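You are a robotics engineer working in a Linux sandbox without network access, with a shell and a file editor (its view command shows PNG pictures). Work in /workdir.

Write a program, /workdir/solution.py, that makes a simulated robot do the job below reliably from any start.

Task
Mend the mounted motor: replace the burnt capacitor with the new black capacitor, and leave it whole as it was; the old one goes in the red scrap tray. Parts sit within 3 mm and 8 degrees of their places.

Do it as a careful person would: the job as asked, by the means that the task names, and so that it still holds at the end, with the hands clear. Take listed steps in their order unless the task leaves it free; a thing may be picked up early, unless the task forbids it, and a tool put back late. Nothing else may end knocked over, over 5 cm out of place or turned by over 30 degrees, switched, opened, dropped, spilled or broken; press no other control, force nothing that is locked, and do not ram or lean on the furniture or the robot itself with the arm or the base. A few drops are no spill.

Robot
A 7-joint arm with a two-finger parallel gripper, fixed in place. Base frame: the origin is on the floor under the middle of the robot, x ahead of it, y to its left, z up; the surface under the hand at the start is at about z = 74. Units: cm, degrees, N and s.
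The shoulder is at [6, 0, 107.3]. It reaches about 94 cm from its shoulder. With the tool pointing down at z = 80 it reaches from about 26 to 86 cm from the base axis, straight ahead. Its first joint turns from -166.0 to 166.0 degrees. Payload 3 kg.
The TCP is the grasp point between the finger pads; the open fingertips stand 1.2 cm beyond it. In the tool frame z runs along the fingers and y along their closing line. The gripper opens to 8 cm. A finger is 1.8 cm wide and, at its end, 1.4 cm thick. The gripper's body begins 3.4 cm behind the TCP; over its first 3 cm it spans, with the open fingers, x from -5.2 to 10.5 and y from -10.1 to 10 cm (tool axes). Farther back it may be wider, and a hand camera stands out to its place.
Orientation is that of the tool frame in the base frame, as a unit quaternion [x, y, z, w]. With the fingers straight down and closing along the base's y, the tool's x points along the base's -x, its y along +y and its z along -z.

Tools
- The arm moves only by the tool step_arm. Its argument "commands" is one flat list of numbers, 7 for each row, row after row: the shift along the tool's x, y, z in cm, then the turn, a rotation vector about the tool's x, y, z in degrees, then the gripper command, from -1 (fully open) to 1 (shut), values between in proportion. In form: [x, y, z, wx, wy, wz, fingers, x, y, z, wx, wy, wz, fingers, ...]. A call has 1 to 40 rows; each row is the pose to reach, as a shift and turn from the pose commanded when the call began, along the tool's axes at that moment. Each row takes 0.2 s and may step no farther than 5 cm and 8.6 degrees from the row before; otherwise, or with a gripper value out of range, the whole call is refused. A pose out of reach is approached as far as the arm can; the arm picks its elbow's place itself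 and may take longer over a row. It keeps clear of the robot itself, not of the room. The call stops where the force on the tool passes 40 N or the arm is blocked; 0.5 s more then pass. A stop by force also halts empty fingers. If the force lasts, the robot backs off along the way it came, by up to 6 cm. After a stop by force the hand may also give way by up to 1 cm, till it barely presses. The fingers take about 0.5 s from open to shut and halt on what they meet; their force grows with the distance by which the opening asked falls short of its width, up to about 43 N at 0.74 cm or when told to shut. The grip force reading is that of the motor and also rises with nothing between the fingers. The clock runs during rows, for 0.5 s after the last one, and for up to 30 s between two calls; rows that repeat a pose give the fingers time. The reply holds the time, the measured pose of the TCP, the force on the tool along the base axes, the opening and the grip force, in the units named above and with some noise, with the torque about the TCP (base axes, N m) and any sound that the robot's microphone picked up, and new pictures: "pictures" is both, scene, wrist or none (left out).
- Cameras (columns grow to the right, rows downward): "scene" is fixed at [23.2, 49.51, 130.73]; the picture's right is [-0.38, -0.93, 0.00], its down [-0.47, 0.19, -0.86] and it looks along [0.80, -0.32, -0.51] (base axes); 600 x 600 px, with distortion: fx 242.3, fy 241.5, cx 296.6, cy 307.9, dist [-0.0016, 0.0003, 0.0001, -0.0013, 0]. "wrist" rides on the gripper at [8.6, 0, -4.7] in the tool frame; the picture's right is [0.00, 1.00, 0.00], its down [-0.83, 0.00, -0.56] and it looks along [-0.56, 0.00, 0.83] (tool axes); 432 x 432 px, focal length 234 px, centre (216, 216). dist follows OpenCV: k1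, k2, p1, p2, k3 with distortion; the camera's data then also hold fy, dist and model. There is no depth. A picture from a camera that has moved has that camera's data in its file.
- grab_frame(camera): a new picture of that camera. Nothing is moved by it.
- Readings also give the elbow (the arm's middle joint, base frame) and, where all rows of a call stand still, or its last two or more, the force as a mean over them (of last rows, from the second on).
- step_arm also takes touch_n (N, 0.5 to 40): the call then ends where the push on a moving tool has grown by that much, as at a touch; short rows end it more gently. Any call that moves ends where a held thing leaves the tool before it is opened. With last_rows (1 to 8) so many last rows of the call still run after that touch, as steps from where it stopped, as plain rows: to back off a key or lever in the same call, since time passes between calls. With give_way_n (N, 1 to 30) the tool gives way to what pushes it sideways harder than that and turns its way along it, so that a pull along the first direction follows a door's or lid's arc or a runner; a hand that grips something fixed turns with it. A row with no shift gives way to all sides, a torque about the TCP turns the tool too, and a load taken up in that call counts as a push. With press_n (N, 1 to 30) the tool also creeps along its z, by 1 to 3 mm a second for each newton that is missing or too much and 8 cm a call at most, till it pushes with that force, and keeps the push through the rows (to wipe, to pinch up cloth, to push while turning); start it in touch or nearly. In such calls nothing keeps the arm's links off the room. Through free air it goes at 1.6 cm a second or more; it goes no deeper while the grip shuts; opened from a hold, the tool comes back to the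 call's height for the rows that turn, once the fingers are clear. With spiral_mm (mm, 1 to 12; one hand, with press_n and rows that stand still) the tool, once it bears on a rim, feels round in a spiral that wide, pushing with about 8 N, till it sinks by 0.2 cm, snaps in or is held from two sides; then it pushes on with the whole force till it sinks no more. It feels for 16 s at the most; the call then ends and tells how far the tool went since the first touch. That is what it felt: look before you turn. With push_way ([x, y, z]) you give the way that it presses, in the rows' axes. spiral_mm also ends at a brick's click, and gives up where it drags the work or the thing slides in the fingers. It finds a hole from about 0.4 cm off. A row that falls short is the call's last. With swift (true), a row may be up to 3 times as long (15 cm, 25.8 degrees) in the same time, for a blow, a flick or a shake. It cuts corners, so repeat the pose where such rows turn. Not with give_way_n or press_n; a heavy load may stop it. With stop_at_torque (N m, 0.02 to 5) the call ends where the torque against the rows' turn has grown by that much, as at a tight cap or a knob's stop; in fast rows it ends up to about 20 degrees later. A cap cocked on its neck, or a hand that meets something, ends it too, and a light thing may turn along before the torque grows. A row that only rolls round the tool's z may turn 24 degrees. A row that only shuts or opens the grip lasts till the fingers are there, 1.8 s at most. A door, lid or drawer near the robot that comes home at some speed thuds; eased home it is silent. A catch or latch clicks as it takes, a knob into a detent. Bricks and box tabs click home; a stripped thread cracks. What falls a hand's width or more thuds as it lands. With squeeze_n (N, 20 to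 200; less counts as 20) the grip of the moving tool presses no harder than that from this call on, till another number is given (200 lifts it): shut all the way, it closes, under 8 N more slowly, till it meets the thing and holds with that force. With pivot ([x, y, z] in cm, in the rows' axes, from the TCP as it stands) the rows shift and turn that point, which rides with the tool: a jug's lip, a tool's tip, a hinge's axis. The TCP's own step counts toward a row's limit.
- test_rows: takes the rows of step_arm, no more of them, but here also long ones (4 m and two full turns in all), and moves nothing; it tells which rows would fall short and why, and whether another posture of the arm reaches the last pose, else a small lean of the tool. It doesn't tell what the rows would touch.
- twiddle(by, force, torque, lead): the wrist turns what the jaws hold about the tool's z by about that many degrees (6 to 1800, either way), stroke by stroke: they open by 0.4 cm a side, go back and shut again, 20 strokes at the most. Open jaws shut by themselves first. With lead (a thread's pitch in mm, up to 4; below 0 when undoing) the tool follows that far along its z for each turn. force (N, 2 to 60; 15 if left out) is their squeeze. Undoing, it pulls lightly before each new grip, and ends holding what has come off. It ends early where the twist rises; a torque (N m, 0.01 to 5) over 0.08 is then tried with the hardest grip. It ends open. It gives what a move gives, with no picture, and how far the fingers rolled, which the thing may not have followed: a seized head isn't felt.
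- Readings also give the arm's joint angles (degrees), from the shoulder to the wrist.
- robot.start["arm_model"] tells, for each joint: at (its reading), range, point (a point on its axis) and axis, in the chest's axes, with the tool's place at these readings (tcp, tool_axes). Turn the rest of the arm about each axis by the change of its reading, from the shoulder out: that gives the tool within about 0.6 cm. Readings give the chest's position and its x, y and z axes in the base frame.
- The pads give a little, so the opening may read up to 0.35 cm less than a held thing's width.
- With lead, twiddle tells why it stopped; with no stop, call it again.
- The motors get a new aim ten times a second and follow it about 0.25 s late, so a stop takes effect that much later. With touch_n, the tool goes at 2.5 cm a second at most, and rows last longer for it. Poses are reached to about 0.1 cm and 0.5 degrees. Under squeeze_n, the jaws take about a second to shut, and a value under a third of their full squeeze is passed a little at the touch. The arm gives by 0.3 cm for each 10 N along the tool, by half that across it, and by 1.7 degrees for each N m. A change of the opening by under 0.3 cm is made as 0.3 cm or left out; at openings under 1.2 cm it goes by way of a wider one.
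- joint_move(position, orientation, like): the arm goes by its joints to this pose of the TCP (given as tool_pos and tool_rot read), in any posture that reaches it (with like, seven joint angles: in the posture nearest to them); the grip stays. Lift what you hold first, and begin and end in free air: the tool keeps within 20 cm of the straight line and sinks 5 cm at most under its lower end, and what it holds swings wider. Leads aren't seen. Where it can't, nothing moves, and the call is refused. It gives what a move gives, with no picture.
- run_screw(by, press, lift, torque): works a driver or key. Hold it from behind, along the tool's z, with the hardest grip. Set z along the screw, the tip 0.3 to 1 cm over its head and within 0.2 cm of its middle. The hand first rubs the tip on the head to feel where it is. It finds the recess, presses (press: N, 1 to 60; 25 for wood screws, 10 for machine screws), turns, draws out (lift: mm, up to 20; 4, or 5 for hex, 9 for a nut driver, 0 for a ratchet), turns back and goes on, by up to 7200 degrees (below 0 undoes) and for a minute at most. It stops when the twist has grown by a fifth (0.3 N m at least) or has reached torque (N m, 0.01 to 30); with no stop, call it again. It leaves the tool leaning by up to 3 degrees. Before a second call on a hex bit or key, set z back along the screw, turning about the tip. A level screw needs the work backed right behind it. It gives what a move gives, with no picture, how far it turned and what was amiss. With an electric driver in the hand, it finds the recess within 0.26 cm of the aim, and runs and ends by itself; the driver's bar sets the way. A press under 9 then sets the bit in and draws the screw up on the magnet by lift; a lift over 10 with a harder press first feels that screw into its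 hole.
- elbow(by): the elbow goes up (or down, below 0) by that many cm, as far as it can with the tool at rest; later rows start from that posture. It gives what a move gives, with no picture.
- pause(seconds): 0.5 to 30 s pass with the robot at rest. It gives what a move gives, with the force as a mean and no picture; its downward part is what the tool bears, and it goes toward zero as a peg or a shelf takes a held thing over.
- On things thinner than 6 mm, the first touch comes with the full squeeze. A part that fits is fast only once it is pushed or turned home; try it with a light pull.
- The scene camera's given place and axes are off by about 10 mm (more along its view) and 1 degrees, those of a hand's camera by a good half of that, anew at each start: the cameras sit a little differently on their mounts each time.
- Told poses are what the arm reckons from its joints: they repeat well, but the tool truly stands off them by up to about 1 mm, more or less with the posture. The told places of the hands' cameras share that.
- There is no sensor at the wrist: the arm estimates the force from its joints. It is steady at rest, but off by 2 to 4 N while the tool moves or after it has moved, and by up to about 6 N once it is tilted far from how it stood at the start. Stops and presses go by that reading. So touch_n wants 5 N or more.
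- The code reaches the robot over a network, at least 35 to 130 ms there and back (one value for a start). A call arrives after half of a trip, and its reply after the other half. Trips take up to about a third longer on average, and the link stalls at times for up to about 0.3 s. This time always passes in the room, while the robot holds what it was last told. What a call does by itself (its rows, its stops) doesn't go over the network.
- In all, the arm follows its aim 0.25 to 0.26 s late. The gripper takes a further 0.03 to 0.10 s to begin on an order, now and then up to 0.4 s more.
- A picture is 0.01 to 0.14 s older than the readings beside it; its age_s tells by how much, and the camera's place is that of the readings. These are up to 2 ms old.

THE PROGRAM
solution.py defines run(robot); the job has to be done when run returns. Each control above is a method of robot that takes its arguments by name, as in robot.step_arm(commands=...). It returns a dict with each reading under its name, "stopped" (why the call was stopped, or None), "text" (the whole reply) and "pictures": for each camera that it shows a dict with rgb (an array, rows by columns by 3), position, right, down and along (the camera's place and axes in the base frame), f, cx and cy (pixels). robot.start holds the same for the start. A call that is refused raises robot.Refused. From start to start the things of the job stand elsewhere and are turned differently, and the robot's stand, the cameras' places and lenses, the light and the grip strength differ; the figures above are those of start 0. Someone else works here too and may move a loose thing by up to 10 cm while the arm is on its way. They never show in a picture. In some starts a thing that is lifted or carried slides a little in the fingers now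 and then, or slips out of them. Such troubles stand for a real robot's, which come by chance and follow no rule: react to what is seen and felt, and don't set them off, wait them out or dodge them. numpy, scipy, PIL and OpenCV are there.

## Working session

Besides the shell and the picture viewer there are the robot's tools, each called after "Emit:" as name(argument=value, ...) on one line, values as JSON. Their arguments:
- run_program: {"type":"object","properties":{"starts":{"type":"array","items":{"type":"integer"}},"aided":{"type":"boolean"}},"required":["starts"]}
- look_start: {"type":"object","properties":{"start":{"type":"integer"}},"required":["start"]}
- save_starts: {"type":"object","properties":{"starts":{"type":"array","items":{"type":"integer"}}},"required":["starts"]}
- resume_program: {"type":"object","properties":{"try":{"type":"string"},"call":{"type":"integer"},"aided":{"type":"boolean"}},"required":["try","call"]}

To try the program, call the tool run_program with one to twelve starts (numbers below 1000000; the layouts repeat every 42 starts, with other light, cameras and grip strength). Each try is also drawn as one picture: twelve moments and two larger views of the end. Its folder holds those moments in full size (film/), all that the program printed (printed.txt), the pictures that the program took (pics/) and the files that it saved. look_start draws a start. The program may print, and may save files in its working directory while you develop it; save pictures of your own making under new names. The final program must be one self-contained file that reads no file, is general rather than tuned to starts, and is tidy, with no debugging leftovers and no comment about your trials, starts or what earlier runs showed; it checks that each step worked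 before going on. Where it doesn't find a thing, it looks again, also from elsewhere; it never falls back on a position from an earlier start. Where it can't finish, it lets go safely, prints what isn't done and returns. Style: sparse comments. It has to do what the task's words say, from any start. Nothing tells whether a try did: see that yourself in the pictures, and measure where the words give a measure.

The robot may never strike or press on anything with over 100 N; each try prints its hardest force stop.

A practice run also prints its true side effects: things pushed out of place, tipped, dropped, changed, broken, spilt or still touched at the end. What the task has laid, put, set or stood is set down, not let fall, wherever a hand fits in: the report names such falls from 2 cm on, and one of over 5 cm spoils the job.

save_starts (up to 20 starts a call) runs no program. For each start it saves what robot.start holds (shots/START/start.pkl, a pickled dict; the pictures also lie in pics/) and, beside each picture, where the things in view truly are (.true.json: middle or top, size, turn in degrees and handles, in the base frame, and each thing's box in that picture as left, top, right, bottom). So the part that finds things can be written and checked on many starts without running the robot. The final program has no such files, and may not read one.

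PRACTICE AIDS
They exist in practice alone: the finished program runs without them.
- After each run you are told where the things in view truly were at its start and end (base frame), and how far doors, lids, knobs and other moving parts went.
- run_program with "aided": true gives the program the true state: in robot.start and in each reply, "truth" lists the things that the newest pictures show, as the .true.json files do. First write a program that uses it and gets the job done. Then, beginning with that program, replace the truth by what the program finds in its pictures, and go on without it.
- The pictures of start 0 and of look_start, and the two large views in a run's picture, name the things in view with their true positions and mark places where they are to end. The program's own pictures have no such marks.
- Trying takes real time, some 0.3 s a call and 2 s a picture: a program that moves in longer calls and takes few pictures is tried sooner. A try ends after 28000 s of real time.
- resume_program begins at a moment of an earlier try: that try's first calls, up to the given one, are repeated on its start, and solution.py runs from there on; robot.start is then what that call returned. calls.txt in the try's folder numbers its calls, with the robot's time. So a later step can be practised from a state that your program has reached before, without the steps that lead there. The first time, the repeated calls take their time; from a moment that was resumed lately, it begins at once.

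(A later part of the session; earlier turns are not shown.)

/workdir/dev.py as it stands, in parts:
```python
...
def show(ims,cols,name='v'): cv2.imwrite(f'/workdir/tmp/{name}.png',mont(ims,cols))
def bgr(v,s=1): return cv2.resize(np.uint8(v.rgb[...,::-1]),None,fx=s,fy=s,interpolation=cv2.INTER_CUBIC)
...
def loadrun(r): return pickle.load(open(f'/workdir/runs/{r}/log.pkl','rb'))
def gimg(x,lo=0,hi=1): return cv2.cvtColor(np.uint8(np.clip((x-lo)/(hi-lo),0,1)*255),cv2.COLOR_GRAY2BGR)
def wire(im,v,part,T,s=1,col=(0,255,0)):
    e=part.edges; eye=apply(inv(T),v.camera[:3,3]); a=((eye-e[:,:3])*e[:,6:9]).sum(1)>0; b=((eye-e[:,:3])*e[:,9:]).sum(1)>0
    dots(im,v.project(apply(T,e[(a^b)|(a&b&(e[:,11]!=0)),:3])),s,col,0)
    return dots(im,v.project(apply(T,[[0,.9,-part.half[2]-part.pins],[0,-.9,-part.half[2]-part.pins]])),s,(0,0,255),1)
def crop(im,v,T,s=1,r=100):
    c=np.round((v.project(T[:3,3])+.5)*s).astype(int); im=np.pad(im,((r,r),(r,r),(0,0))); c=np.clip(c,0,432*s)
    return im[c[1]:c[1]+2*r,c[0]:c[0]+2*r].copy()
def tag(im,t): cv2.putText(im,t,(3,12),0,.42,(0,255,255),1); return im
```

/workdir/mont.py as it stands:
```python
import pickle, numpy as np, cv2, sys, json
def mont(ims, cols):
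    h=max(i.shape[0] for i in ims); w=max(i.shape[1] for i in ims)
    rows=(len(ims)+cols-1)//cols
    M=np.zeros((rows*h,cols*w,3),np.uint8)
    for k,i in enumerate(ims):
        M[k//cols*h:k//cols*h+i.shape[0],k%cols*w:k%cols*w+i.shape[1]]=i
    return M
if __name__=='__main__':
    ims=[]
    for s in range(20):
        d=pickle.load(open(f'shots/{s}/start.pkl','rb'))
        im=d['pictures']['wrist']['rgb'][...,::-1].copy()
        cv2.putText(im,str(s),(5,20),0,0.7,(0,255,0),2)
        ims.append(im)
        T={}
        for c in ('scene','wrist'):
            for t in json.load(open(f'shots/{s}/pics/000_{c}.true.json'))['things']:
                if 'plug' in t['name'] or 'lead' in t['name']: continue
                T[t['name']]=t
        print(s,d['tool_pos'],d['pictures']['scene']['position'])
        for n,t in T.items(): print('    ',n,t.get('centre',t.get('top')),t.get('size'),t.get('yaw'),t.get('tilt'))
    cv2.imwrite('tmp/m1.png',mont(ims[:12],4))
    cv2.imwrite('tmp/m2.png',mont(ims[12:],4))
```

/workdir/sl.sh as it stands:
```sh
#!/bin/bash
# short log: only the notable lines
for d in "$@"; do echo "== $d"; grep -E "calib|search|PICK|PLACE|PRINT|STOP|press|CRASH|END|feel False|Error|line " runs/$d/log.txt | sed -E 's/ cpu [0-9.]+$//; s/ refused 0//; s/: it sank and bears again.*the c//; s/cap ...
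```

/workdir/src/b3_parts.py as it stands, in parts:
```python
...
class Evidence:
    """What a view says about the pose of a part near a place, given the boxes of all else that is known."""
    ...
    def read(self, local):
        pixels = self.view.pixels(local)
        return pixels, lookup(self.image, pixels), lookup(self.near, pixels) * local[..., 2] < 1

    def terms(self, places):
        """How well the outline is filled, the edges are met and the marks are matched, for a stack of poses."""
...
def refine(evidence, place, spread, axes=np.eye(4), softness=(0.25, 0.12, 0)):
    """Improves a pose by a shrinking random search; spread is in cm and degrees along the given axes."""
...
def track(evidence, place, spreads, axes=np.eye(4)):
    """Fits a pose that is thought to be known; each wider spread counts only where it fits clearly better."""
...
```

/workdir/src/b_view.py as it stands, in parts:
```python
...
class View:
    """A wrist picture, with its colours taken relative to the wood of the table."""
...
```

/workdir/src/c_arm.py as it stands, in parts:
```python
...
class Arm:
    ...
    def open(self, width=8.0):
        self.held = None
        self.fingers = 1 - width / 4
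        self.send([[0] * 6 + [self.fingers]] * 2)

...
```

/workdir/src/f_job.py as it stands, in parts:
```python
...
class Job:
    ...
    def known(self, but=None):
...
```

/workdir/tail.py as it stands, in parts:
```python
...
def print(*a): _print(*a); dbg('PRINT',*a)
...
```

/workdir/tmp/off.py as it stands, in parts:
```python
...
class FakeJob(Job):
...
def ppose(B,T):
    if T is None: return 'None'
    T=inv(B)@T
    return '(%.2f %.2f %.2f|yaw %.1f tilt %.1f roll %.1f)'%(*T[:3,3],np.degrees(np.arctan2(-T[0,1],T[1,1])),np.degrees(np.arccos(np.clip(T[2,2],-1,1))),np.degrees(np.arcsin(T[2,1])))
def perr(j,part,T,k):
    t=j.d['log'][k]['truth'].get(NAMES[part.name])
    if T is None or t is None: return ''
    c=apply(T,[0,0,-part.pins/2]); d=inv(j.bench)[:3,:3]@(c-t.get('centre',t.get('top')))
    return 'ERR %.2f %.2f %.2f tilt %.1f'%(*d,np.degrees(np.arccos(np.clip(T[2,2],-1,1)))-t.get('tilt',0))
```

```bash
cd /workdir && W=170 ./sl.sh 023_start1 023_start3 023_start12 023_start16
```

```text
== 023_start1
  16.4 calib (-0.10 0.21 0.61|-0.4 -0.4 0.1) (60.80 29.03 73.96|-0.1 0.0 0.0) 132 [('grey c cover', [60.7, 29.0, 77.2], -90.0)]
  16.4 search tray 1.17 (-13.15 9.26 1.54|yaw 110.6 tilt 0.0 roll 0.0) ERR 0.07 0.21 1.10 tilt 0.0 v 7
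  16.4 search new c 2.28 (9.71 -19.93 0.94|yaw 148.0 tilt 90.0 roll 0.0) ERR 0.10 0.02 -0.11 tilt 0.0 v 7
  16.4 PICK new c block hand (9.20 -19.62 1.56|-32.0 0.0 -0.0) off [ 0.62  0.   -0.6 ] w 3.8 4.9
  50.2 PLACE new c table (-13.00 -18.00 1.04|yaw 180.0 tilt 90.0 roll 0.0) hand (-13.59 -17.97 1.65|0.0 -0.0 -0.0)
  53.4 PRINT Trying again: the part slipped out of the fingers.
  65.1 search new c 1.98 (-6.98 -18.57 1.00|yaw 172.4 tilt 90.0 roll 0.0) ERR 0.14 0.03 -0.04 tilt 0.0 v 12
  65.1 PICK new c block hand (-6.65 -18.61 1.92|-7.6 48.0 -0.0) off [ 0.92 -0.    0.33] w 3.8 5.6
  82.1 PRINT Trying again: the new c is not where it was.
  94.1 search new c 1.90 (-10.72 -15.19 1.09|yaw -8.4 tilt 88.0 roll 0.1) ERR 0.11 0.03 0.03 tilt -2.0 v 16
  94.1 PICK new c block hand (-9.82 -15.32 1.74|-8.3 42.0 0.1) off [-0.62  0.    0.93] w 3.8 5.6
 121.3 PLACE new c block (-3.00 -12.50 2.59|yaw -0.0 tilt 7.0 roll 0.0) hand (-3.54 -12.53 3.55|0.0 -39.0 -0.0)
 133.1   feel False left 1.75 (-3.71 -12.54 4.64|-0.2 -37.0 0.2) [-1.4, -0.7, -1.7] 3: the force on the tool changed by as much as was asked; th 
 142.2   press (10, 3) {'spiral_mm': 4} False (-3.26 -12.59 3.91|0.1 -37.8 -0.0) [-2.7, -1.5, -0.2] 3 
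 148.4 PICK cover park hand (0.00 0.00 4.09|0.0 0.0 0.0) off [0.   0.   0.94] w 5.6 7.3999999999999995
 165.7 PLACE cover park (-2.00 10.50 2.39|yaw -0.0 tilt 0.0 roll 0.0) hand (-1.97 10.50 3.30|0.0 0.0 0.0)
 167.8 PRINT Trying again: the part slipped out of the fingers.
 178.8 search cover 0.77 (0.02 0.02 3.37|yaw -0.1 tilt 1.0 roll 0.4) ERR 0.11 0.05 0.03 tilt 1.0 v 26
 204.8 search cover 0.72 (0.02 -0.01 3.38|yaw -0.7 tilt 0.5 roll -0.3) ERR 0.12 0.02 0.03 tilt 0.5 v 29
 204.8 PICK cover park hand (0.02 -0.00 4.32|-0.7 -0.3 -0.3) off [0.   0.   0.94] w 5.6 7.3999999999999995
 234.5 PLACE cover park (-2.00 10.50 2.39|yaw -0.0 tilt 0.0 roll 0.0) hand (-2.05 10.53 3.35|0.0 0.0 0.0)
 251.9 PICK burnt c tray hand (0.00 0.00 4.33|0.0 0.0 0.0) off [0.   0.   0.93] w 3.8 5.6
 265.4 PLACE burnt c tray (-13.16 9.10 2.68|yaw -8.7 tilt 24.0 roll 0.0) hand (-12.78 9.02 3.57|-8.7 24.0 0.0)
 284.5 search burnt c 1.06 (-11.88 8.86 1.56|yaw 169.7 tilt 90.0 roll 0.0) ERR 0.09 -0.01 0.12 tilt 0.0 v 40
 284.5 PICK new c seat hand (-2.95 -12.61 3.53|-1.5 0.0 -0.0) off [0.   0.   0.93] w 3.8 5.6
 310.0 PLACE new c seat (0.00 0.00 3.40|yaw -0.0 tilt 0.0 roll 0.0) hand (-0.00 -0.04 4.34|0.0 0.0 0.0)
 316.1   feel False left 0.60 (0.06 -0.04 6.24|0.2 -0.3 0.3) [0.3, -0.8, -0.1] 3: the force on the tool changed by as much as was asked; th 
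 316.1 PRINT Trying again: the new c met something on its way down.
 317.4 PLACE new c seat (0.00 0.00 3.40|yaw -0.0 tilt 0.0 roll 0.0) hand (-0.00 -0.04 4.34|0.0 0.0 0.0)
 319.1 PLACE new c seat (0.00 0.00 3.40|yaw -0.0 tilt 0.0 roll 0.0) hand (-0.13 -0.04 5.18|0.0 -8.7 -0.0)
 333.5   press (28, 3) {'spiral_mm': 3} True (-0.11 0.09 5.38|-0.1 -8.0 1.0) [-1.0, 0.7, -0.5] 3 snap
 338.5 PICK cover seat hand (-1.90 10.61 3.33|-0.9 0.0 0.0) off [0.   0.   0.94] w 5.6 7.3999999999999995
 355.1 PLACE cover seat (0.00 0.00 3.15|yaw -0.0 tilt 0.0 roll 0.0) hand (-0.06 -0.01 4.10|0.0 0.0 0.0)
 377.2   press (28, 3) {'spiral_mm': 3} True (0.02 -0.01 4.05|0.4 -2.1 -0.1) [-0.4, 0.8, 1.5] 3 snap
 390.7 PRINT The motor is mended and the burnt c is in the tray.
 390.7 END
== 023_start3
  16.5 calib (-0.42 0.06 -0.54|1.0 0.4 -0.2) (60.64 39.09 74.10|-0.0 0.0 0.0) 138 [('grey c cover', [60.7, 39.0, 77.2], -90.0)]
  16.5 search tray 1.19 (0.73 12.57 1.40|yaw 113.0 tilt 0.0 roll 0.0) ERR -0.03 0.06 1.10 tilt 0.0 v 7
  16.5 search new c 1.92 (-10.80 -2.31 0.96|yaw -103.5 tilt 90.0 roll 0.0) ERR -0.07 0.05 0.06 tilt 0.0 v 7
  16.5 PICK new c block hand (-10.94 -2.89 1.58|76.5 -12.0 -0.0) off [ 0.62  0.   -0.6 ] w 3.8 5.6
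  54.4 PLACE new c table (-19.00 -12.00 1.15|yaw -180.0 tilt 100.0 roll 0.0) hand (-19.43 -11.96 1.82|0.0 -2.0 -0.0)
  58.0 PLACE new c table (-19.00 -12.00 0.90|yaw 180.0 tilt 90.0 roll 0.0) hand (-19.75 -11.96 2.91|0.0 -8.0 -0.0)
  66.0 PICK new c block hand (-18.07 -12.00 1.52|-0.0 52.0 -0.0) off [0.62 0.   0.93] w 3.8 5.6
  81.5 PLACE new c block (-3.00 -12.50 2.60|yaw 180.0 tilt 0.0 roll 0.0) hand (-3.62 -12.47 3.47|-0.0 -38.0 -0.0)
  99.5 PICK cover park hand (0.00 0.00 4.61|-0.0 2.0 -0.0) off [0.   0.   1.46] w 5.6 7.3999999999999995
 115.4 PLACE cover park (-9.50 3.00 2.25|yaw -0.0 tilt 0.0 roll 0.0) hand (-9.43 2.91 3.72|-0.0 2.0 -0.0)
 137.7 search cover 0.10 (-7.71 -0.55 3.52|yaw 106.8 tilt 78.5 roll 75.4) ERR 0.23 -0.46 1.61 tilt -11.5 v 23
 162.5 search cover 1.22 (-8.01 0.01 1.96|yaw -31.0 tilt 90.0 roll 0.0) ERR -0.07 0.10 0.06 tilt 0.0 v 26
 187.2 search cover 0.93 (-7.99 -0.05 1.92|yaw -30.9 tilt 90.0 roll 0.0) ERR -0.06 0.04 0.02 tilt 0.0 v 29
 187.2 PICK cover park hand (-9.24 0.70 2.72|-30.9 -32.0 0.0) off [0.8  0.   1.46] w 5.6 7.3999999999999995
 213.5 PLACE cover park (-9.50 3.00 2.25|yaw 90.0 tilt 0.0 roll 0.0) hand (-9.47 3.77 3.73|90.0 58.0 0.0)
 235.3 PICK burnt c tray hand (0.00 0.00 4.33|-0.0 0.0 0.0) off [0.   0.   0.93] w 3.8 5.6 refused 1
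 251.0 PLACE burnt c tray (0.78 12.82 2.54|yaw -6.8 tilt 24.0 roll 0.0) hand (0.43 12.81 3.39|-6.8 -24.0 0.0)
 270.4 search burnt c 0.93 (-1.20 13.02 1.41|yaw -6.2 tilt 90.0 roll 0.0) ERR -0.01 0.06 0.11 tilt 0.0 v 40
 294.4 search burnt c 0.88 (-1.19 13.02 1.29|yaw -6.4 tilt 90.0 roll 0.0) ERR 0.00 0.06 -0.02 tilt 0.0 v 43
 294.4 PICK new c seat hand (-3.13 -12.19 3.53|0.3 0.0 0.0) off [0.   0.   0.93] w 3.8 5.6
 319.7 PLACE new c seat (0.00 0.00 3.40|yaw 180.0 tilt 0.0 roll 0.0) hand (-0.05 -0.02 4.32|-0.0 0.0 0.0)
 331.0   press (28, 3) {'spiral_mm': 3} True (-0.13 -0.06 4.32|0.0 1.1 -0.1) [-0.4, -1.8, 3.1] 3 snap
 336.1 PICK cover seat hand (-9.61 3.04 3.19|90.2 0.0 0.0) off [0.   0.   0.94] w 5.6 7.3999999999999995
 351.0 PLACE cover seat (0.00 0.00 3.15|yaw -0.0 tilt 0.0 roll 0.0) hand (0.01 0.00 4.06|-0.0 0.0 0.0)
 367.7   press (28, 3) {'spiral_mm': 3} True (0.12 -0.08 3.94|0.4 -0.7 -0.2) [-0.8, -0.9, 1.5] 3 snap
 381.0 PRINT The motor is mended and the burnt c is in the tray.
 381.0 END
== 023_start12
  19.8 calib (-0.23 -0.19 -1.05|-0.2 0.2 -0.0) (60.70 29.04 74.00|-0.0 0.0 0.0) 138 [('grey c cover', [60.7, 29.0, 77.2], -90.0)]
  19.8 search tray 1.38 (3.99 14.51 1.50|yaw 86.9 tilt 0.0 roll 0.0) ERR -0.10 0.15 1.10 tilt 0.0 v 7
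  19.8 search new c 1.88 (-10.40 -17.18 0.94|yaw -37.2 tilt 90.0 roll 0.0) ERR 0.05 0.09 -0.06 tilt 0.0 v 7
  19.8 PICK new c block hand (-10.40 -17.18 1.56|142.8 0.0 -0.0) off [0.62 0.   0.  ] w 3.8 5.6
  59.4 PLACE new c table (-13.00 -18.00 1.00|yaw -180.0 tilt 90.0 roll 0.0) hand (-13.00 -17.93 1.66|-0.0 -0.0 -0.0)
  72.2 PICK new c block hand (-12.07 -18.00 1.62|-0.0 46.0 -0.0) off [0.62 0.   0.93] w 3.8 5.6
  88.9 PLACE new c block (-3.00 -12.50 2.59|yaw 180.0 tilt 7.0 roll 0.0) hand (-3.45 -12.55 3.64|-0.0 -37.0 -0.0)
 101.9   feel False left 1.55 (-3.59 -12.62 4.55|-0.3 -37.1 0.2) [-0.7, 2.2, 2.6] 3: the force on the tool changed by as much as was asked; th 
 107.4   press (10, 3) {'spiral_mm': 4} False (-3.26 -12.49 3.76|-0.6 -38.1 0.5) [-1.0, 1.8, 2.2] 3 
 116.2 PICK cover park hand (0.00 0.00 4.09|-0.0 0.0 0.0) off [0.   0.   0.94] w 5.6 7.3999999999999995
 133.5 PLACE cover park (-9.50 3.00 2.35|yaw 0.0 tilt 0.0 roll 0.0) hand (-9.53 2.94 3.30|-0.0 0.0 0.0)
 136.3 PRINT Trying again: the part slipped out of the fingers.
 148.4 search cover 0.81 (-13.54 3.64 2.35|yaw -168.3 tilt 180.0 roll 0.0) ERR 0.06 0.08 0.05 tilt -0.0 v 20
 174.4 search cover 0.80 (-13.54 3.60 2.35|yaw 11.9 tilt 180.0 roll 0.0) ERR 0.06 0.05 0.05 tilt 0.0 v 23
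 174.4 PICK cover park hand (-12.75 3.77 3.29|11.9 58.0 0.0) off [-0.8   0.   -0.94] w 5.6 7.3999999999999995
 204.5 PLACE cover table (-19.00 -3.00 2.00|yaw 0.0 tilt 90.0 roll 0.0) hand (-19.93 -3.01 2.83|-0.0 -32.0 -0.0)
 215.7 PICK cover park hand (-18.06 -3.00 2.80|0.0 54.0 0.0) off [-0.8   0.    0.94] w 5.6 7.3999999999999995
 234.2 PLACE cover park (-9.50 3.00 2.35|yaw 0.0 tilt 0.0 roll 0.0) hand (-10.30 3.05 3.25|-0.0 -36.0 -0.0)
 254.3 PICK burnt c tray hand (0.00 0.00 4.33|-0.0 0.0 0.0) off [0.   0.   0.93] w 3.8 5.6
 273.6 PLACE burnt c tray (3.99 14.37 2.63|yaw -3.2 tilt 24.0 roll 0.0) hand (3.72 14.33 3.45|-3.2 -24.0 0.0)
 294.9 search burnt c 0.92 (3.04 14.50 1.43|yaw -1.4 tilt 90.0 roll 0.0) ERR -0.01 0.03 0.03 tilt 0.0 v 37
 320.4 search burnt c 0.91 (3.05 14.51 1.31|yaw -1.7 tilt 90.0 roll 0.0) ERR 0.01 0.03 -0.10 tilt 0.0 v 40
 320.4 PICK new c seat hand (-2.91 -12.51 3.53|0.7 0.0 0.0) off [0.   0.   0.93] w 3.8 5.6
 349.9 PLACE new c seat (0.00 0.00 3.40|yaw 180.0 tilt 0.0 roll 0.0) hand (0.03 -0.01 4.32|-0.0 0.0 0.0)
 362.6   press (28, 3) {'spiral_mm': 3} True (0.03 -0.06 4.31|0.0 1.6 -0.2) [1.7, 3.2, -0.4] 3 snap
 368.1 PICK cover seat hand (-9.57 3.10 3.29|0.1 0.0 0.0) off [0.   0.   0.94] w 5.6 7.3999999999999995
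 385.9 PLACE cover seat (0.00 0.00 3.15|yaw 0.0 tilt 0.0 roll 0.0) hand (0.06 -0.01 4.07|-0.0 0.0 0.0)
 402.1   press (28, 3) {'spiral_mm': 3} True (0.01 -0.05 4.06|-0.1 -0.1 0.1) [-1.3, 1.3, 1.9] 3 snap
 416.7 PRINT The motor is mended and the burnt c is in the tray.
 416.7 END
== 023_start16
  18.6 calib (0.36 0.35 -0.63|-0.7 0.0 0.2) (65.72 29.15 73.87|-0.2 0.0 0.0) 128 [('grey c cover', [65.7, 29.0, 77.2], -90.0)]
  18.6 search tray 1.09 (2.41 13.04 1.63|yaw 59.0 tilt 0.0 roll 0.0) ERR -0.41 -0.03 1.10 tilt 0.0 v 7
  18.6 search new c 2.17 (-13.27 -8.71 1.06|yaw -42.7 tilt 90.0 roll 0.0) ERR -0.05 0.19 -0.07 tilt 0.0 v 7
  18.6 PICK new c block hand (-13.27 -8.71 1.68|137.3 0.0 0.0) off [0.62 0.   0.  ] w 3.8 5.6
  57.5 PLACE new c table (-19.00 -12.00 1.13|yaw -180.0 tilt 90.0 roll 0.0) hand (-18.99 -12.03 1.79|0.0 -0.0 -0.0)
  62.9 PLACE new c table (-19.00 -12.00 1.13|yaw -180.0 tilt 90.0 roll 0.0) hand (-19.27 -12.03 1.97|0.0 -0.0 -0.0)
  72.1 PICK new c block hand (-18.07 -12.00 1.75|-0.0 52.0 -0.0) off [0.62 0.   0.93] w 3.8 5.6
  85.0 PLACE new c block (-3.00 -12.50 2.60|yaw 180.0 tilt 2.0 roll 0.0) hand (-3.59 -12.52 3.51|-0.0 -36.0 -0.0)
 103.6 PICK cover park hand (-0.00 0.00 4.09|0.0 0.0 0.0) off [0.   0.   0.94] w 5.6 7.3999999999999995
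 121.1 PLACE cover park (-9.50 3.00 2.48|yaw 0.0 tilt 0.0 roll 0.0) hand (-9.52 2.93 3.39|0.0 0.0 0.0)
 138.7 PICK burnt c tray hand (-0.00 0.00 4.33|0.0 0.0 0.0) off [0.   0.   0.93] w 3.8 5.6
 155.6 PLACE burnt c tray (2.66 13.28 2.76|yaw -0.6 tilt 24.0 roll 0.0) hand (2.34 13.25 3.54|-0.6 -24.0 0.0)
 176.0 search burnt c 0.95 (1.17 13.37 1.48|yaw -0.9 tilt 90.0 roll 0.0) ERR -0.10 0.10 -0.05 tilt 0.0 v 27
 202.0 search burnt c 1.05 (1.18 13.36 1.45|yaw -0.2 tilt 90.0 roll 0.0) ERR -0.09 0.10 -0.08 tilt 0.0 v 30
 202.0 PICK new c seat hand (-3.08 -12.44 3.53|-0.3 0.0 -0.0) off [0.   0.   0.93] w 3.8 5.6
 230.8 PLACE new c seat (-0.00 0.00 3.40|yaw 180.0 tilt 0.0 roll 0.0) hand (0.05 -0.04 4.37|-0.0 0.0 0.0)
 243.3   press (28, 3) {'spiral_mm': 3} True (0.07 -0.05 4.36|0.6 0.8 -0.1) [-0.5, 0.7, -0.4] 3 snap
 248.4 PICK cover seat hand (-9.61 3.03 3.42|-0.1 0.0 0.0) off [0.   0.   0.94] w 5.6 7.3999999999999995
 265.1 PLACE cover seat (-0.00 0.00 3.15|yaw 0.0 tilt 0.0 roll 0.0) hand (-0.04 -0.03 4.09|0.0 0.0 0.0)
 268.0 PLACE cover seat (-0.00 0.00 3.15|yaw 0.0 tilt 0.0 roll 0.0) hand (-0.40 -0.03 4.37|-0.0 0.0 -0.0)
 294.4   press (28, 3) {'spiral_mm': 3} False (-0.85 -0.08 5.48|4.1 -0.8 -0.3) [1.3, -4.5, 9.2]  
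 315.0   press (28, 3) {'spiral_mm': 2} False (-0.87 -0.23 5.47|-1.2 -0.7 2.2) [-1.6, -1.3, 6.8]  
 335.2   press (28, 3) {'spiral_mm': 2} False (-1.00 -0.11 4.84|0.1 -8.3 0.0) [-3.7, -3.1, 4.7] 3 
 355.9   press (28, 3) {'spiral_mm': 3} False (-0.93 -0.17 4.81|-0.4 -22.5 -0.2) [5.3, 4.7, 6.7]  
 376.8   press (28, 3) {'spiral_mm': 4} False (-0.96 -0.04 4.79|-0.4 -15.3 -0.5) [-4.4, -2.9, 9.7]  
 402.9 search cover 0.64 (-0.83 0.08 4.02|yaw 0.5 tilt 12.9 roll -0.0) ERR -0.10 0.13 -0.11 tilt -3.1 v 51
 428.8 search cover 0.81 (-0.73 0.01 4.10|yaw -0.1 tilt 15.9 roll -0.0) ERR -0.01 0.06 -0.03 tilt -0.1 v 54
 428.8 PICK cover seat hand (-0.98 0.01 5.00|-0.1 -15.9 -0.0) off [0.   0.   0.94] w 5.6 7.3999999999999995
 458.6 PLACE cover seat (-0.00 0.00 3.15|yaw 0.0 tilt 0.0 roll 0.0) hand (-0.02 -0.13 4.06|0.0 0.0 0.0)
 471.6   press (28, 3) {'spiral_mm': 3} True (-0.02 -0.06 4.18|0.2 -0.2 -0.1) [-1.5, -1.0, 1.3] 3 snap
 478.6 PRINT The motor is mended and the burnt c is in the tray.
 478.6 END
```

```bash
cd /workdir && awk '$1>=99 && $1<=190' runs/023_start3/log.txt | cut -c1-200; echo; awk '$1>=246 && $1<=403' runs/023_start16/log.txt | cut -c1-220
```

```text
  99.5   track new capacitor 1.98 (-3.13 -12.19 2.60|yaw -179.7 tilt 0.0 roll 0.0) d 0.34 0.3 ERR -0.20 0.20 0.15 tilt 0.0 v 16
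  99.5 PICK cover park hand (0.00 0.00 4.61|-0.0 2.0 -0.0) off [0.   0.   1.46] w 5.6 7.3999999999999995 refused 0 cpu 0.5
 104.7   track cover 0.89 (-0.02 -0.03 3.15|yaw -0.6 tilt 0.0 roll 0.0) d 0.03 0.6 ERR -0.08 0.06 0.05 tilt 0.0 v 17
 106.5   track cover 0.90 (-0.02 -0.05 3.15|yaw -0.0 tilt 0.0 roll 0.0) d 0.05 0.0 ERR -0.09 0.04 0.05 tilt 0.0 v 18
 109.4   feel True left 0.05 (-0.01 0.04 4.58|0.4 2.1 0.2) [-0.6, -0.9, 1.4]  
 113.6   shut 5.59 [38.7, 44.7, -3.7, 95.9, 5.6, 40.7, 31.4]
 115.4   heard pop
 115.4 PLACE cover park (-9.50 3.00 2.25|yaw -0.0 tilt 0.0 roll 0.0) hand (-9.43 2.91 3.72|-0.0 2.0 -0.0) cpu 0.2
 118.0   carried (-9.41 2.95 9.40|0.1 2.1 -0.2) bottom 5.7
 118.0   track cover 0.41 (-9.59 3.09 7.90|yaw 0.1 tilt 0.0 roll -0.2) d 0.07 0.0 ERR -0.15 0.18 -0.01 tilt -2.0 v 19
 122.0   feel True left 0.05 (-9.47 2.91 4.49|-0.2 2.1 0.1) [0.8, -0.5, -0.3]  
 124.0   feel True left 0.85 (-9.34 2.98 3.86|-0.2 2.1 0.1) [-1.4, -1.4, 0.5] 7: the force on the tool changed by as much as was asked; th 
 128.8   track cover 0.00 (-4.91 3.20 2.25|yaw -0.1 tilt 0.0 roll 0.0) d 4.59 0.1 ERR 4.63 1.30 -6.15 tilt 0.0 v 20
 137.7   heard thud
 137.7 search cover 0.10 (-7.71 -0.55 3.52|yaw 106.8 tilt 78.5 roll 75.4) ERR 0.23 -0.46 1.61 tilt -11.5 v 23 cpu 13.6
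 162.5 search cover 1.22 (-8.01 0.01 1.96|yaw -31.0 tilt 90.0 roll 0.0) ERR -0.07 0.10 0.06 tilt 0.0 v 26 cpu 12.5
 187.2 search cover 0.93 (-7.99 -0.05 1.92|yaw -30.9 tilt 90.0 roll 0.0) ERR -0.06 0.04 0.02 tilt 0.0 v 29 cpu 10.7
 187.2 PICK cover park hand (-9.24 0.70 2.72|-30.9 -32.0 0.0) off [0.8  0.   1.46] w 5.6 7.3999999999999995 refused 0 cpu 0.6

 248.4   track new capacitor 1.60 (-0.02 0.04 3.40|yaw 179.9 tilt 0.0 roll 0.0) d 0.05 0.1 ERR 0.00 0.19 -0.18 tilt 0.0 v 35
 248.4 PICK cover seat hand (-9.61 3.03 3.42|-0.1 0.0 0.0) off [0.   0.   0.94] w 5.6 7.3999999999999995 refused 0 cpu 0.6
 254.0   track cover 1.07 (-9.58 3.06 2.48|yaw 0.2 tilt 0.0 roll 0.0) d 0.04 0.2 ERR -0.05 0.15 0.05 tilt 0.0 v 36
 255.9   track cover 0.84 (-9.55 3.05 2.48|yaw 2.6 tilt 0.0 roll 0.0) d 0.03 2.4 ERR -0.02 0.14 0.05 tilt 0.0 v 37
 259.2   feel True left 0.07 (-9.55 3.12 3.42|2.4 -0.0 0.1) [-1.6, -0.2, 0.9]  
 263.6   shut 5.64 [36.4, 36.3, -3.4, 115.5, 4.4, 28.3, 27.4]
 265.1 PLACE cover seat (-0.00 0.00 3.15|yaw 0.0 tilt 0.0 roll 0.0) hand (-0.04 -0.03 4.09|0.0 0.0 0.0) cpu 0.0
 268.0   carried (-0.04 0.02 8.81|0.3 -0.3 -0.0) bottom 5.4
 268.0   track cover 0.46 (0.36 0.01 7.60|yaw 0.3 tilt 0.0 roll 0.0) d 0.45 0.0 ERR 0.38 0.06 -0.23 tilt 0.0 v 38
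 268.0 PLACE cover seat (-0.00 0.00 3.15|yaw 0.0 tilt 0.0 roll 0.0) hand (-0.40 -0.03 4.37|-0.0 0.0 -0.0) cpu 0.0
 270.3   carried (-0.40 0.04 9.20|-0.1 0.3 -0.2) bottom 5.5
 270.3   track cover 0.55 (0.02 0.00 8.00|yaw -0.2 tilt 0.0 roll -0.2) d 0.00 0.0 ERR 0.44 0.05 -0.23 tilt 0.0 v 39
 273.4   feel True left 0.06 (-0.36 -0.07 6.22|-0.2 -0.5 0.0) [0.3, -1.5, -1.0]  
 273.4   track cover 0.43 (0.03 -0.11 4.97|yaw -0.3 tilt 0.0 roll 0.0) d 0.01 0.0 ERR 0.36 0.04 -0.26 tilt 0.0 v 40
 294.4   press (28, 3) {'spiral_mm': 3} False (-0.85 -0.08 5.48|4.1 -0.8 -0.3) [1.3, -4.5, 9.2]  
 294.4   track cover 0.27 (-0.39 -0.10 4.38|yaw 4.1 tilt 0.0 roll -0.3) d 0.10 0.0 ERR 0.43 0.05 -0.25 tilt -3.0 v 41
 315.0   press (28, 3) {'spiral_mm': 2} False (-0.87 -0.23 5.47|-1.2 -0.7 2.2) [-1.6, -1.3, 6.8]  
 315.0   track cover 0.35 (-0.51 -0.19 3.72|yaw -1.2 tilt 7.4 roll 2.3) d 0.56 7.7 ERR 0.21 0.06 -0.91 tilt 2.4 v 42
 335.2   press (28, 3) {'spiral_mm': 2} False (-1.00 -0.11 4.84|0.1 -8.3 0.0) [-3.7, -3.1, 4.7] 3: it sank and bears again, or is held from two sides; the c 
 335.2   track cover 0.54 (-0.30 -0.15 3.17|yaw 0.1 tilt 9.2 roll 0.0) d 0.53 17.4 ERR 0.42 0.00 -0.96 tilt -6.8 v 43
 355.9   press (28, 3) {'spiral_mm': 3} False (-0.93 -0.17 4.81|-0.4 -22.5 -0.2) [5.3, 4.7, 6.7]  
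 355.9   track cover 0.16 (0.16 -0.21 3.37|yaw -0.5 tilt 4.9 roll -0.2) d 0.04 0.0 ERR 0.88 -0.06 -0.76 tilt -12.1 v 44
 376.8   press (28, 3) {'spiral_mm': 4} False (-0.96 -0.04 4.79|-0.4 -15.3 -0.5) [-4.4, -2.9, 9.7]  
 376.8   track cover 0.32 (-0.28 -0.10 3.06|yaw -0.6 tilt 2.1 roll -0.5) d 0.22 0.0 ERR 0.44 -0.05 -1.07 tilt -13.9 v 45
 386.7   track cover 0.43 (0.09 0.29 3.15|yaw 0.6 tilt 0.0 roll 0.0) d 0.31 0.6 ERR 0.82 0.35 -0.98 tilt -16.0 v 46
 390.1   track burnt capacitor 1.11 (1.15 13.39 1.45|yaw -0.4 tilt 90.0 roll 0.0) d 0.05 0.2 ERR -0.13 0.13 -0.08 tilt 0.0 v 47
 393.1   track cover 0.27 (0.04 0.30 3.15|yaw 3.0 tilt 0.0 roll 0.0) d 0.30 3.0 ERR 0.76 0.35 -0.98 tilt -16.0 v 48
 402.9 search cover 0.64 (-0.83 0.08 4.02|yaw 0.5 tilt 12.9 roll -0.0) ERR -0.10 0.13 -0.11 tilt -3.1 v 51 cpu 13.5
```

```bash
cd /workdir && cat tmp/showlog.py; cat tmp/off.py; cat dev.py | head -60; cat tmp/ed.py
```

```text
import sys,pickle,cv2,numpy as np
sys.path.insert(0,'/workdir')
from mont import mont
d=pickle.load(open(sys.argv[1]+'/log.pkl','rb'))
names=sys.argv[3:]
ims=[]
for i,e in enumerate(d['log']):
    if names and e['name'] not in names: continue
    im=e['pic']['rgb'][...,::-1].copy(); cv2.putText(im,f"{i} {e['name']}",(5,16),0,.55,(0,255,0),1); ims.append(im)
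cv2.imwrite('/workdir/tmp/v.png',mont(ims,int(sys.argv[2])))
exec(open('/workdir/dev.py').read())
class FakeArm:
    def __init__(s,B): s.pose=B@hand(z=12)
    def reaches(s,T): return True
def offline(r):
    d=loadrun(r); B=d['B']; room=Room(B); room.bare=np.unpackbits(d['bare']).reshape(room.count,room.count)
    parts=make_parts(); return d,B,room,parts
def boxes_of(B,parts,but):
    b=bench_boxes(B)
    for p in parts:
        if p is not but and p.pose is not None: b.update(p.boxes(p.pose))
    return b
def hmap(room,B,h,top=6,s=1,r=30):
    g=grid(np.arange(r-6,-r,-CELL),np.arange(r,-r,-CELL),[0]); v=h[room.index(apply(B,g))].reshape(-1,int(2*r/CELL))
    im=cv2.applyColorMap(np.uint8(np.clip(v/top,0,1)*255),cv2.COLORMAP_JET); im[v==0]=(200,220,235); return im
def hpix(B,p,r=30):
    q=apply(inv(B),p); return np.stack([(r-q[...,1])/CELL,(r-6-q[...,0])/CELL],-1)
class FakeJob(Job):
    def __init__(s,r,k):
        d=loadrun(r); s.d=d; s.bench=d['B']; s.mount=d['mount']; s.room=Room(s.bench)
        s.new,s.old,s.cover,s.tray=s.parts=make_parts(); s.arm=FakeArm(s.bench); s.arm.held=None; s.load=None
        s.views={}
        for i,e in enumerate(d['log'][:k+1]):
            if e['grasp'] is None and (i<=8 and e['name'] in('survey','<listcomp>') or i>k-3):
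                s.views[i]=View(e['pic'],e['w'],s.mount); s.room.note(s.views[i])
        for p in s.parts: p.pose=d['log'][k]['poses'][p.name]
NAMES={'new capacitor':'new black capacitor','burnt capacitor':'burnt capacitor','cover':'grey capacitor cover','tray':'scrap tray'}
def ppose(B,T):
    if T is None: return 'None'
    T=inv(B)@T
    return '(%.2f %.2f %.2f|yaw %.1f tilt %.1f roll %.1f)'%(*T[:3,3],np.degrees(np.arctan2(-T[0,1],T[1,1])),np.degrees(np.arccos(np.clip(T[2,2],-1,1))),np.degrees(np.arcsin(T[2,1])))
def perr(j,part,T,k):
    t=j.d['log'][k]['truth'].get(NAMES[part.name])
    if T is None or t is None: return ''
    c=apply(T,[0,0,-part.pins/2]); d=inv(j.bench)[:3,:3]@(c-t.get('centre',t.get('top')))
    return 'ERR %.2f %.2f %.2f tilt %.1f'%(*d,np.degrees(np.arccos(np.clip(T[2,2],-1,1)))-t.get('tilt',0))
import sys; sys.path.insert(0,"/workdir")
import pickle,glob,json,sys,time,os
import numpy as np
from mont import mont
for f in sorted(glob.glob('/workdir/src/*.py')): exec(compile(open(f).read(),f,'exec'))
np.set_printoptions(suppress=True,linewidth=170,precision=3)
def truthB(s):
    th={}
    for c in ('scene','wrist'):
        for t in json.load(open(f'/workdir/shots/{s}/pics/000_{c}.true.json'))['things']: th[t['name']]=t
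    c=th['grey capacitor cover']; return pose(c['centre'][0],c['centre'][1],74,c['yaw']+90),th
def toolpose(d):
    T=pose(*d['tool_pos']); T[:3,:3]=Rotation.from_quat(d['tool_rot']).as_matrix(); return T
def show(ims,cols,name='v'): cv2.imwrite(f'/workdir/tmp/{name}.png',mont(ims,cols))
def bgr(v,s=1): return cv2.resize(np.uint8(v.rgb[...,::-1]),None,fx=s,fy=s,interpolation=cv2.INTER_CUBIC)
def dots(im,uv,s=1,col=(0,255,0),r=1):
    for q in np.reshape(uv,(-1,2)):
        if np.all(abs(q)<3000): cv2.circle(im,tuple(np.round((q+.5)*s-.5).astype(int).tolist()),r,col,-1) if r else im.__setitem__(tuple(np.clip(np.round((q[::-1]+.5)*s-.5).astype(int),0,len(im)-1)),col)
    return im
RUNS=['012_start8']+[f'013_start{k}' for k in (19,4,11,22,17,6,26,14,10,1)]
def loadrun(r): return pickle.load(open(f'/workdir/runs/{r}/log.pkl','rb'))
def gimg(x,lo=0,hi=1): return cv2.cvtColor(np.uint8(np.clip((x-lo)/(hi-lo),0,1)*255),cv2.COLOR_GRAY2BGR)
def wire(im,v,part,T,s=1,col=(0,255,0)):
    e=part.edges; eye=apply(inv(T),v.camera[:3,3]); a=((eye-e[:,:3])*e[:,6:9]).sum(1)>0; b=((eye-e[:,:3])*e[:,9:]).sum(1)>0
    dots(im,v.project(apply(T,e[(a^b)|(a&b&(e[:,11]!=0)),:3])),s,col,0)
    return dots(im,v.project(apply(T,[[0,.9,-part.half[2]-part.pins],[0,-.9,-part.half[2]-part.pins]])),s,(0,0,255),1)
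def crop(im,v,T,s=1,r=100):
    c=np.round((v.project(T[:3,3])+.5)*s).astype(int); im=np.pad(im,((r,r),(r,r),(0,0))); c=np.clip(c,0,432*s)
    return im[c[1]:c[1]+2*r,c[0]:c[0]+2*r].copy()
def tag(im,t): cv2.putText(im,t,(3,12),0,.42,(0,255,255),1); return im
def sub(f,a,b):
    f='/workdir/src/'+f if '/' not in f else f
    s=open(f).read(); assert s.count(a)==1,(f,s.count(a),a); open(f,'w').write(s.replace(a,b))
def cut(f,a,b,new=''):
    f='/workdir/src/'+f if '/' not in f else f
    s=open(f).read(); assert s.count(a)==1,(f,s.count(a),a); i=s.index(a); j=s.index(b,i); open(f,'w').write(s[:i]+new+s[j:])
```

```bash
cd /workdir && cat > tmp/v1.py <<'E'
exec(open('/workdir/tmp/off.py').read())
ims=[]
for r,ks in (('023_start3',(18,19,20)),('023_start16',(38,39,40))):
    d=loadrun(r)
    for k in ks:
        e=d['log'][k]; v=View(e['pic'],e['w'],d['mount'])
        im=bgr(v); ims.append(tag(im,f"{r} {k} w {e['w']}"))
        print(r,k,e['w'],e['truth'].get('grey capacitor cover'), v.tool[:3,3])
show(ims,3)
E
python tmp/v1.py
```

```text
023_start3 18 7.4 {'name': 'grey capacitor cover', 'centre': [60.7, 39.0, 77.2], 'size': [5.6, 4.0, 4.7], 'yaw': -90.0, 'tilt': 0, 'foot_top_z': [74.8, 79.5], '_n': 18} [60.597 39.12  81.677]
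023_start3 19 5.59 {'name': 'grey capacitor cover', 'centre': [51.2, 42.0, 82.0], 'size': [5.6, 4.0, 4.7], 'yaw': -90.0, 'tilt': 2, 'foot_top_z': [79.5, 84.4], '_n': 19} [51.18  42.097 83.496]
023_start3 20 7.99 {'name': 'grey capacitor cover', 'centre': [51.1, 41.0, 82.5], 'size': [5.6, 4.0, 4.7], 'yaw': -90.0, 'tilt': 0, 'foot_top_z': [80.2, 84.9], '_n': 20} [51.083 42.172 84.043]
023_start16 38 5.64 {'name': 'grey capacitor cover', 'centre': [65.7, 29.1, 81.7], 'size': [5.6, 4.0, 4.7], 'yaw': -92.0, 'tilt': 0, 'foot_top_z': [79.4, 84.1], '_n': 38} [65.677 29.126 82.687]
023_start16 39 5.64 {'name': 'grey capacitor cover', 'centre': [65.3, 29.1, 82.1], 'size': [5.6, 4.0, 4.7], 'yaw': -93.0, 'tilt': 0, 'foot_top_z': [79.8, 84.5], '_n': 39} [65.349 29.128 83.091]
023_start16 40 5.64 {'name': 'grey capacitor cover', 'centre': [65.4, 29.0, 79.1], 'size': [5.6, 4.0, 4.7], 'yaw': -93.0, 'tilt': 0, 'foot_top_z': [76.8, 81.5], '_n': 40} [65.355 29.016 80.043]
```

View /workdir/tmp/v.png

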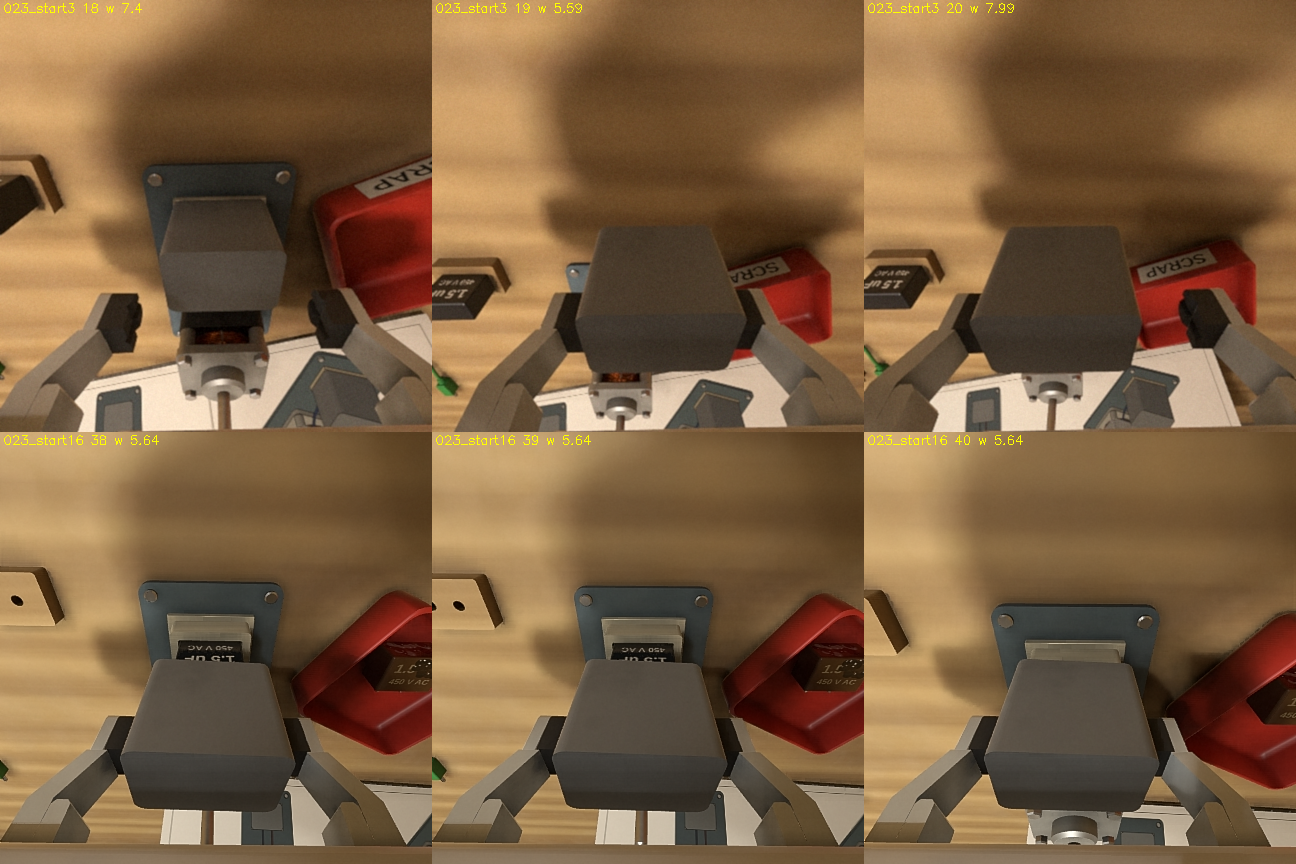

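```bash
cd /workdir && cat > tmp/v2.py <<'E'
exec(open('/workdir/tmp/off.py').read())
ims=[]
r='023_start16'; k=38
j=FakeJob(r,k); e=j.d['log'][k]; v=View(e['pic'],e['w'],j.mount)
g=e['grasp']; T=v.tool@inv(g)
ev=Evidence(v,j.cover,T[:3,3],j.known())
print(ppose(j.bench,T),perr(j,j.cover,T,k),ev.terms(T[None]))
s,F=track([ev],T,[[0.4, 0, 0.4, 0, 0, 0], [0.5, 0, 0.5, 0, 10, 0]], v.tool)
print(s,ppose(j.bench,F),perr(j,j.cover,F,k),ev.terms(F[None]))
s,G=refine([ev],T,[0.4,0.1,0.4,3,3,1], v.tool)
print(s,ppose(j.bench,G),perr(j,j.cover,G,k),ev.terms(G[None]))
im=bgr(v,3); wire(im,v,j.cover,T,3); wire(im,v,j.cover,F,3,(0,0,255))
im=np.uint8(np.clip(im*1.5,0,255))
ims.append(crop(im,v,T,3,330))
ims.append(crop(cv2.resize(gimg(ev.sharp[...,0],-1,1),None,fx=3,fy=3),v,T,3,330))
ims.append(crop(cv2.resize(gimg(norm(ev.sharp[...,1:3],axis=2),0,1),None,fx=3,fy=3),v,T,3,330))
ims.append(crop(cv2.resize(gimg(ev.near,0,.15),None,fx=3,fy=3),v,T,3,330))
show(ims,2)
E
python tmp/v2.py
```

```text
(0.00 0.01 7.88|yaw 0.3 tilt 0.0 roll 0.0) ERR 0.02 0.06 0.05 tilt 0.0 (array([0.408]), array([-0.366]), array([-0.53]))
0.46434894438761737 (0.36 0.01 7.60|yaw 0.3 tilt 0.0 roll 0.0) ERR 0.38 0.06 -0.23 tilt 0.0 (array([0.386]), array([0.233]), array([0.]))
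0.9766378384380253 (0.12 0.07 7.71|yaw -2.8 tilt 0.0 roll -0.0) ERR 0.14 0.12 -0.13 tilt 0.0 (array([0.381]), array([0.748]), array([0.]))
```

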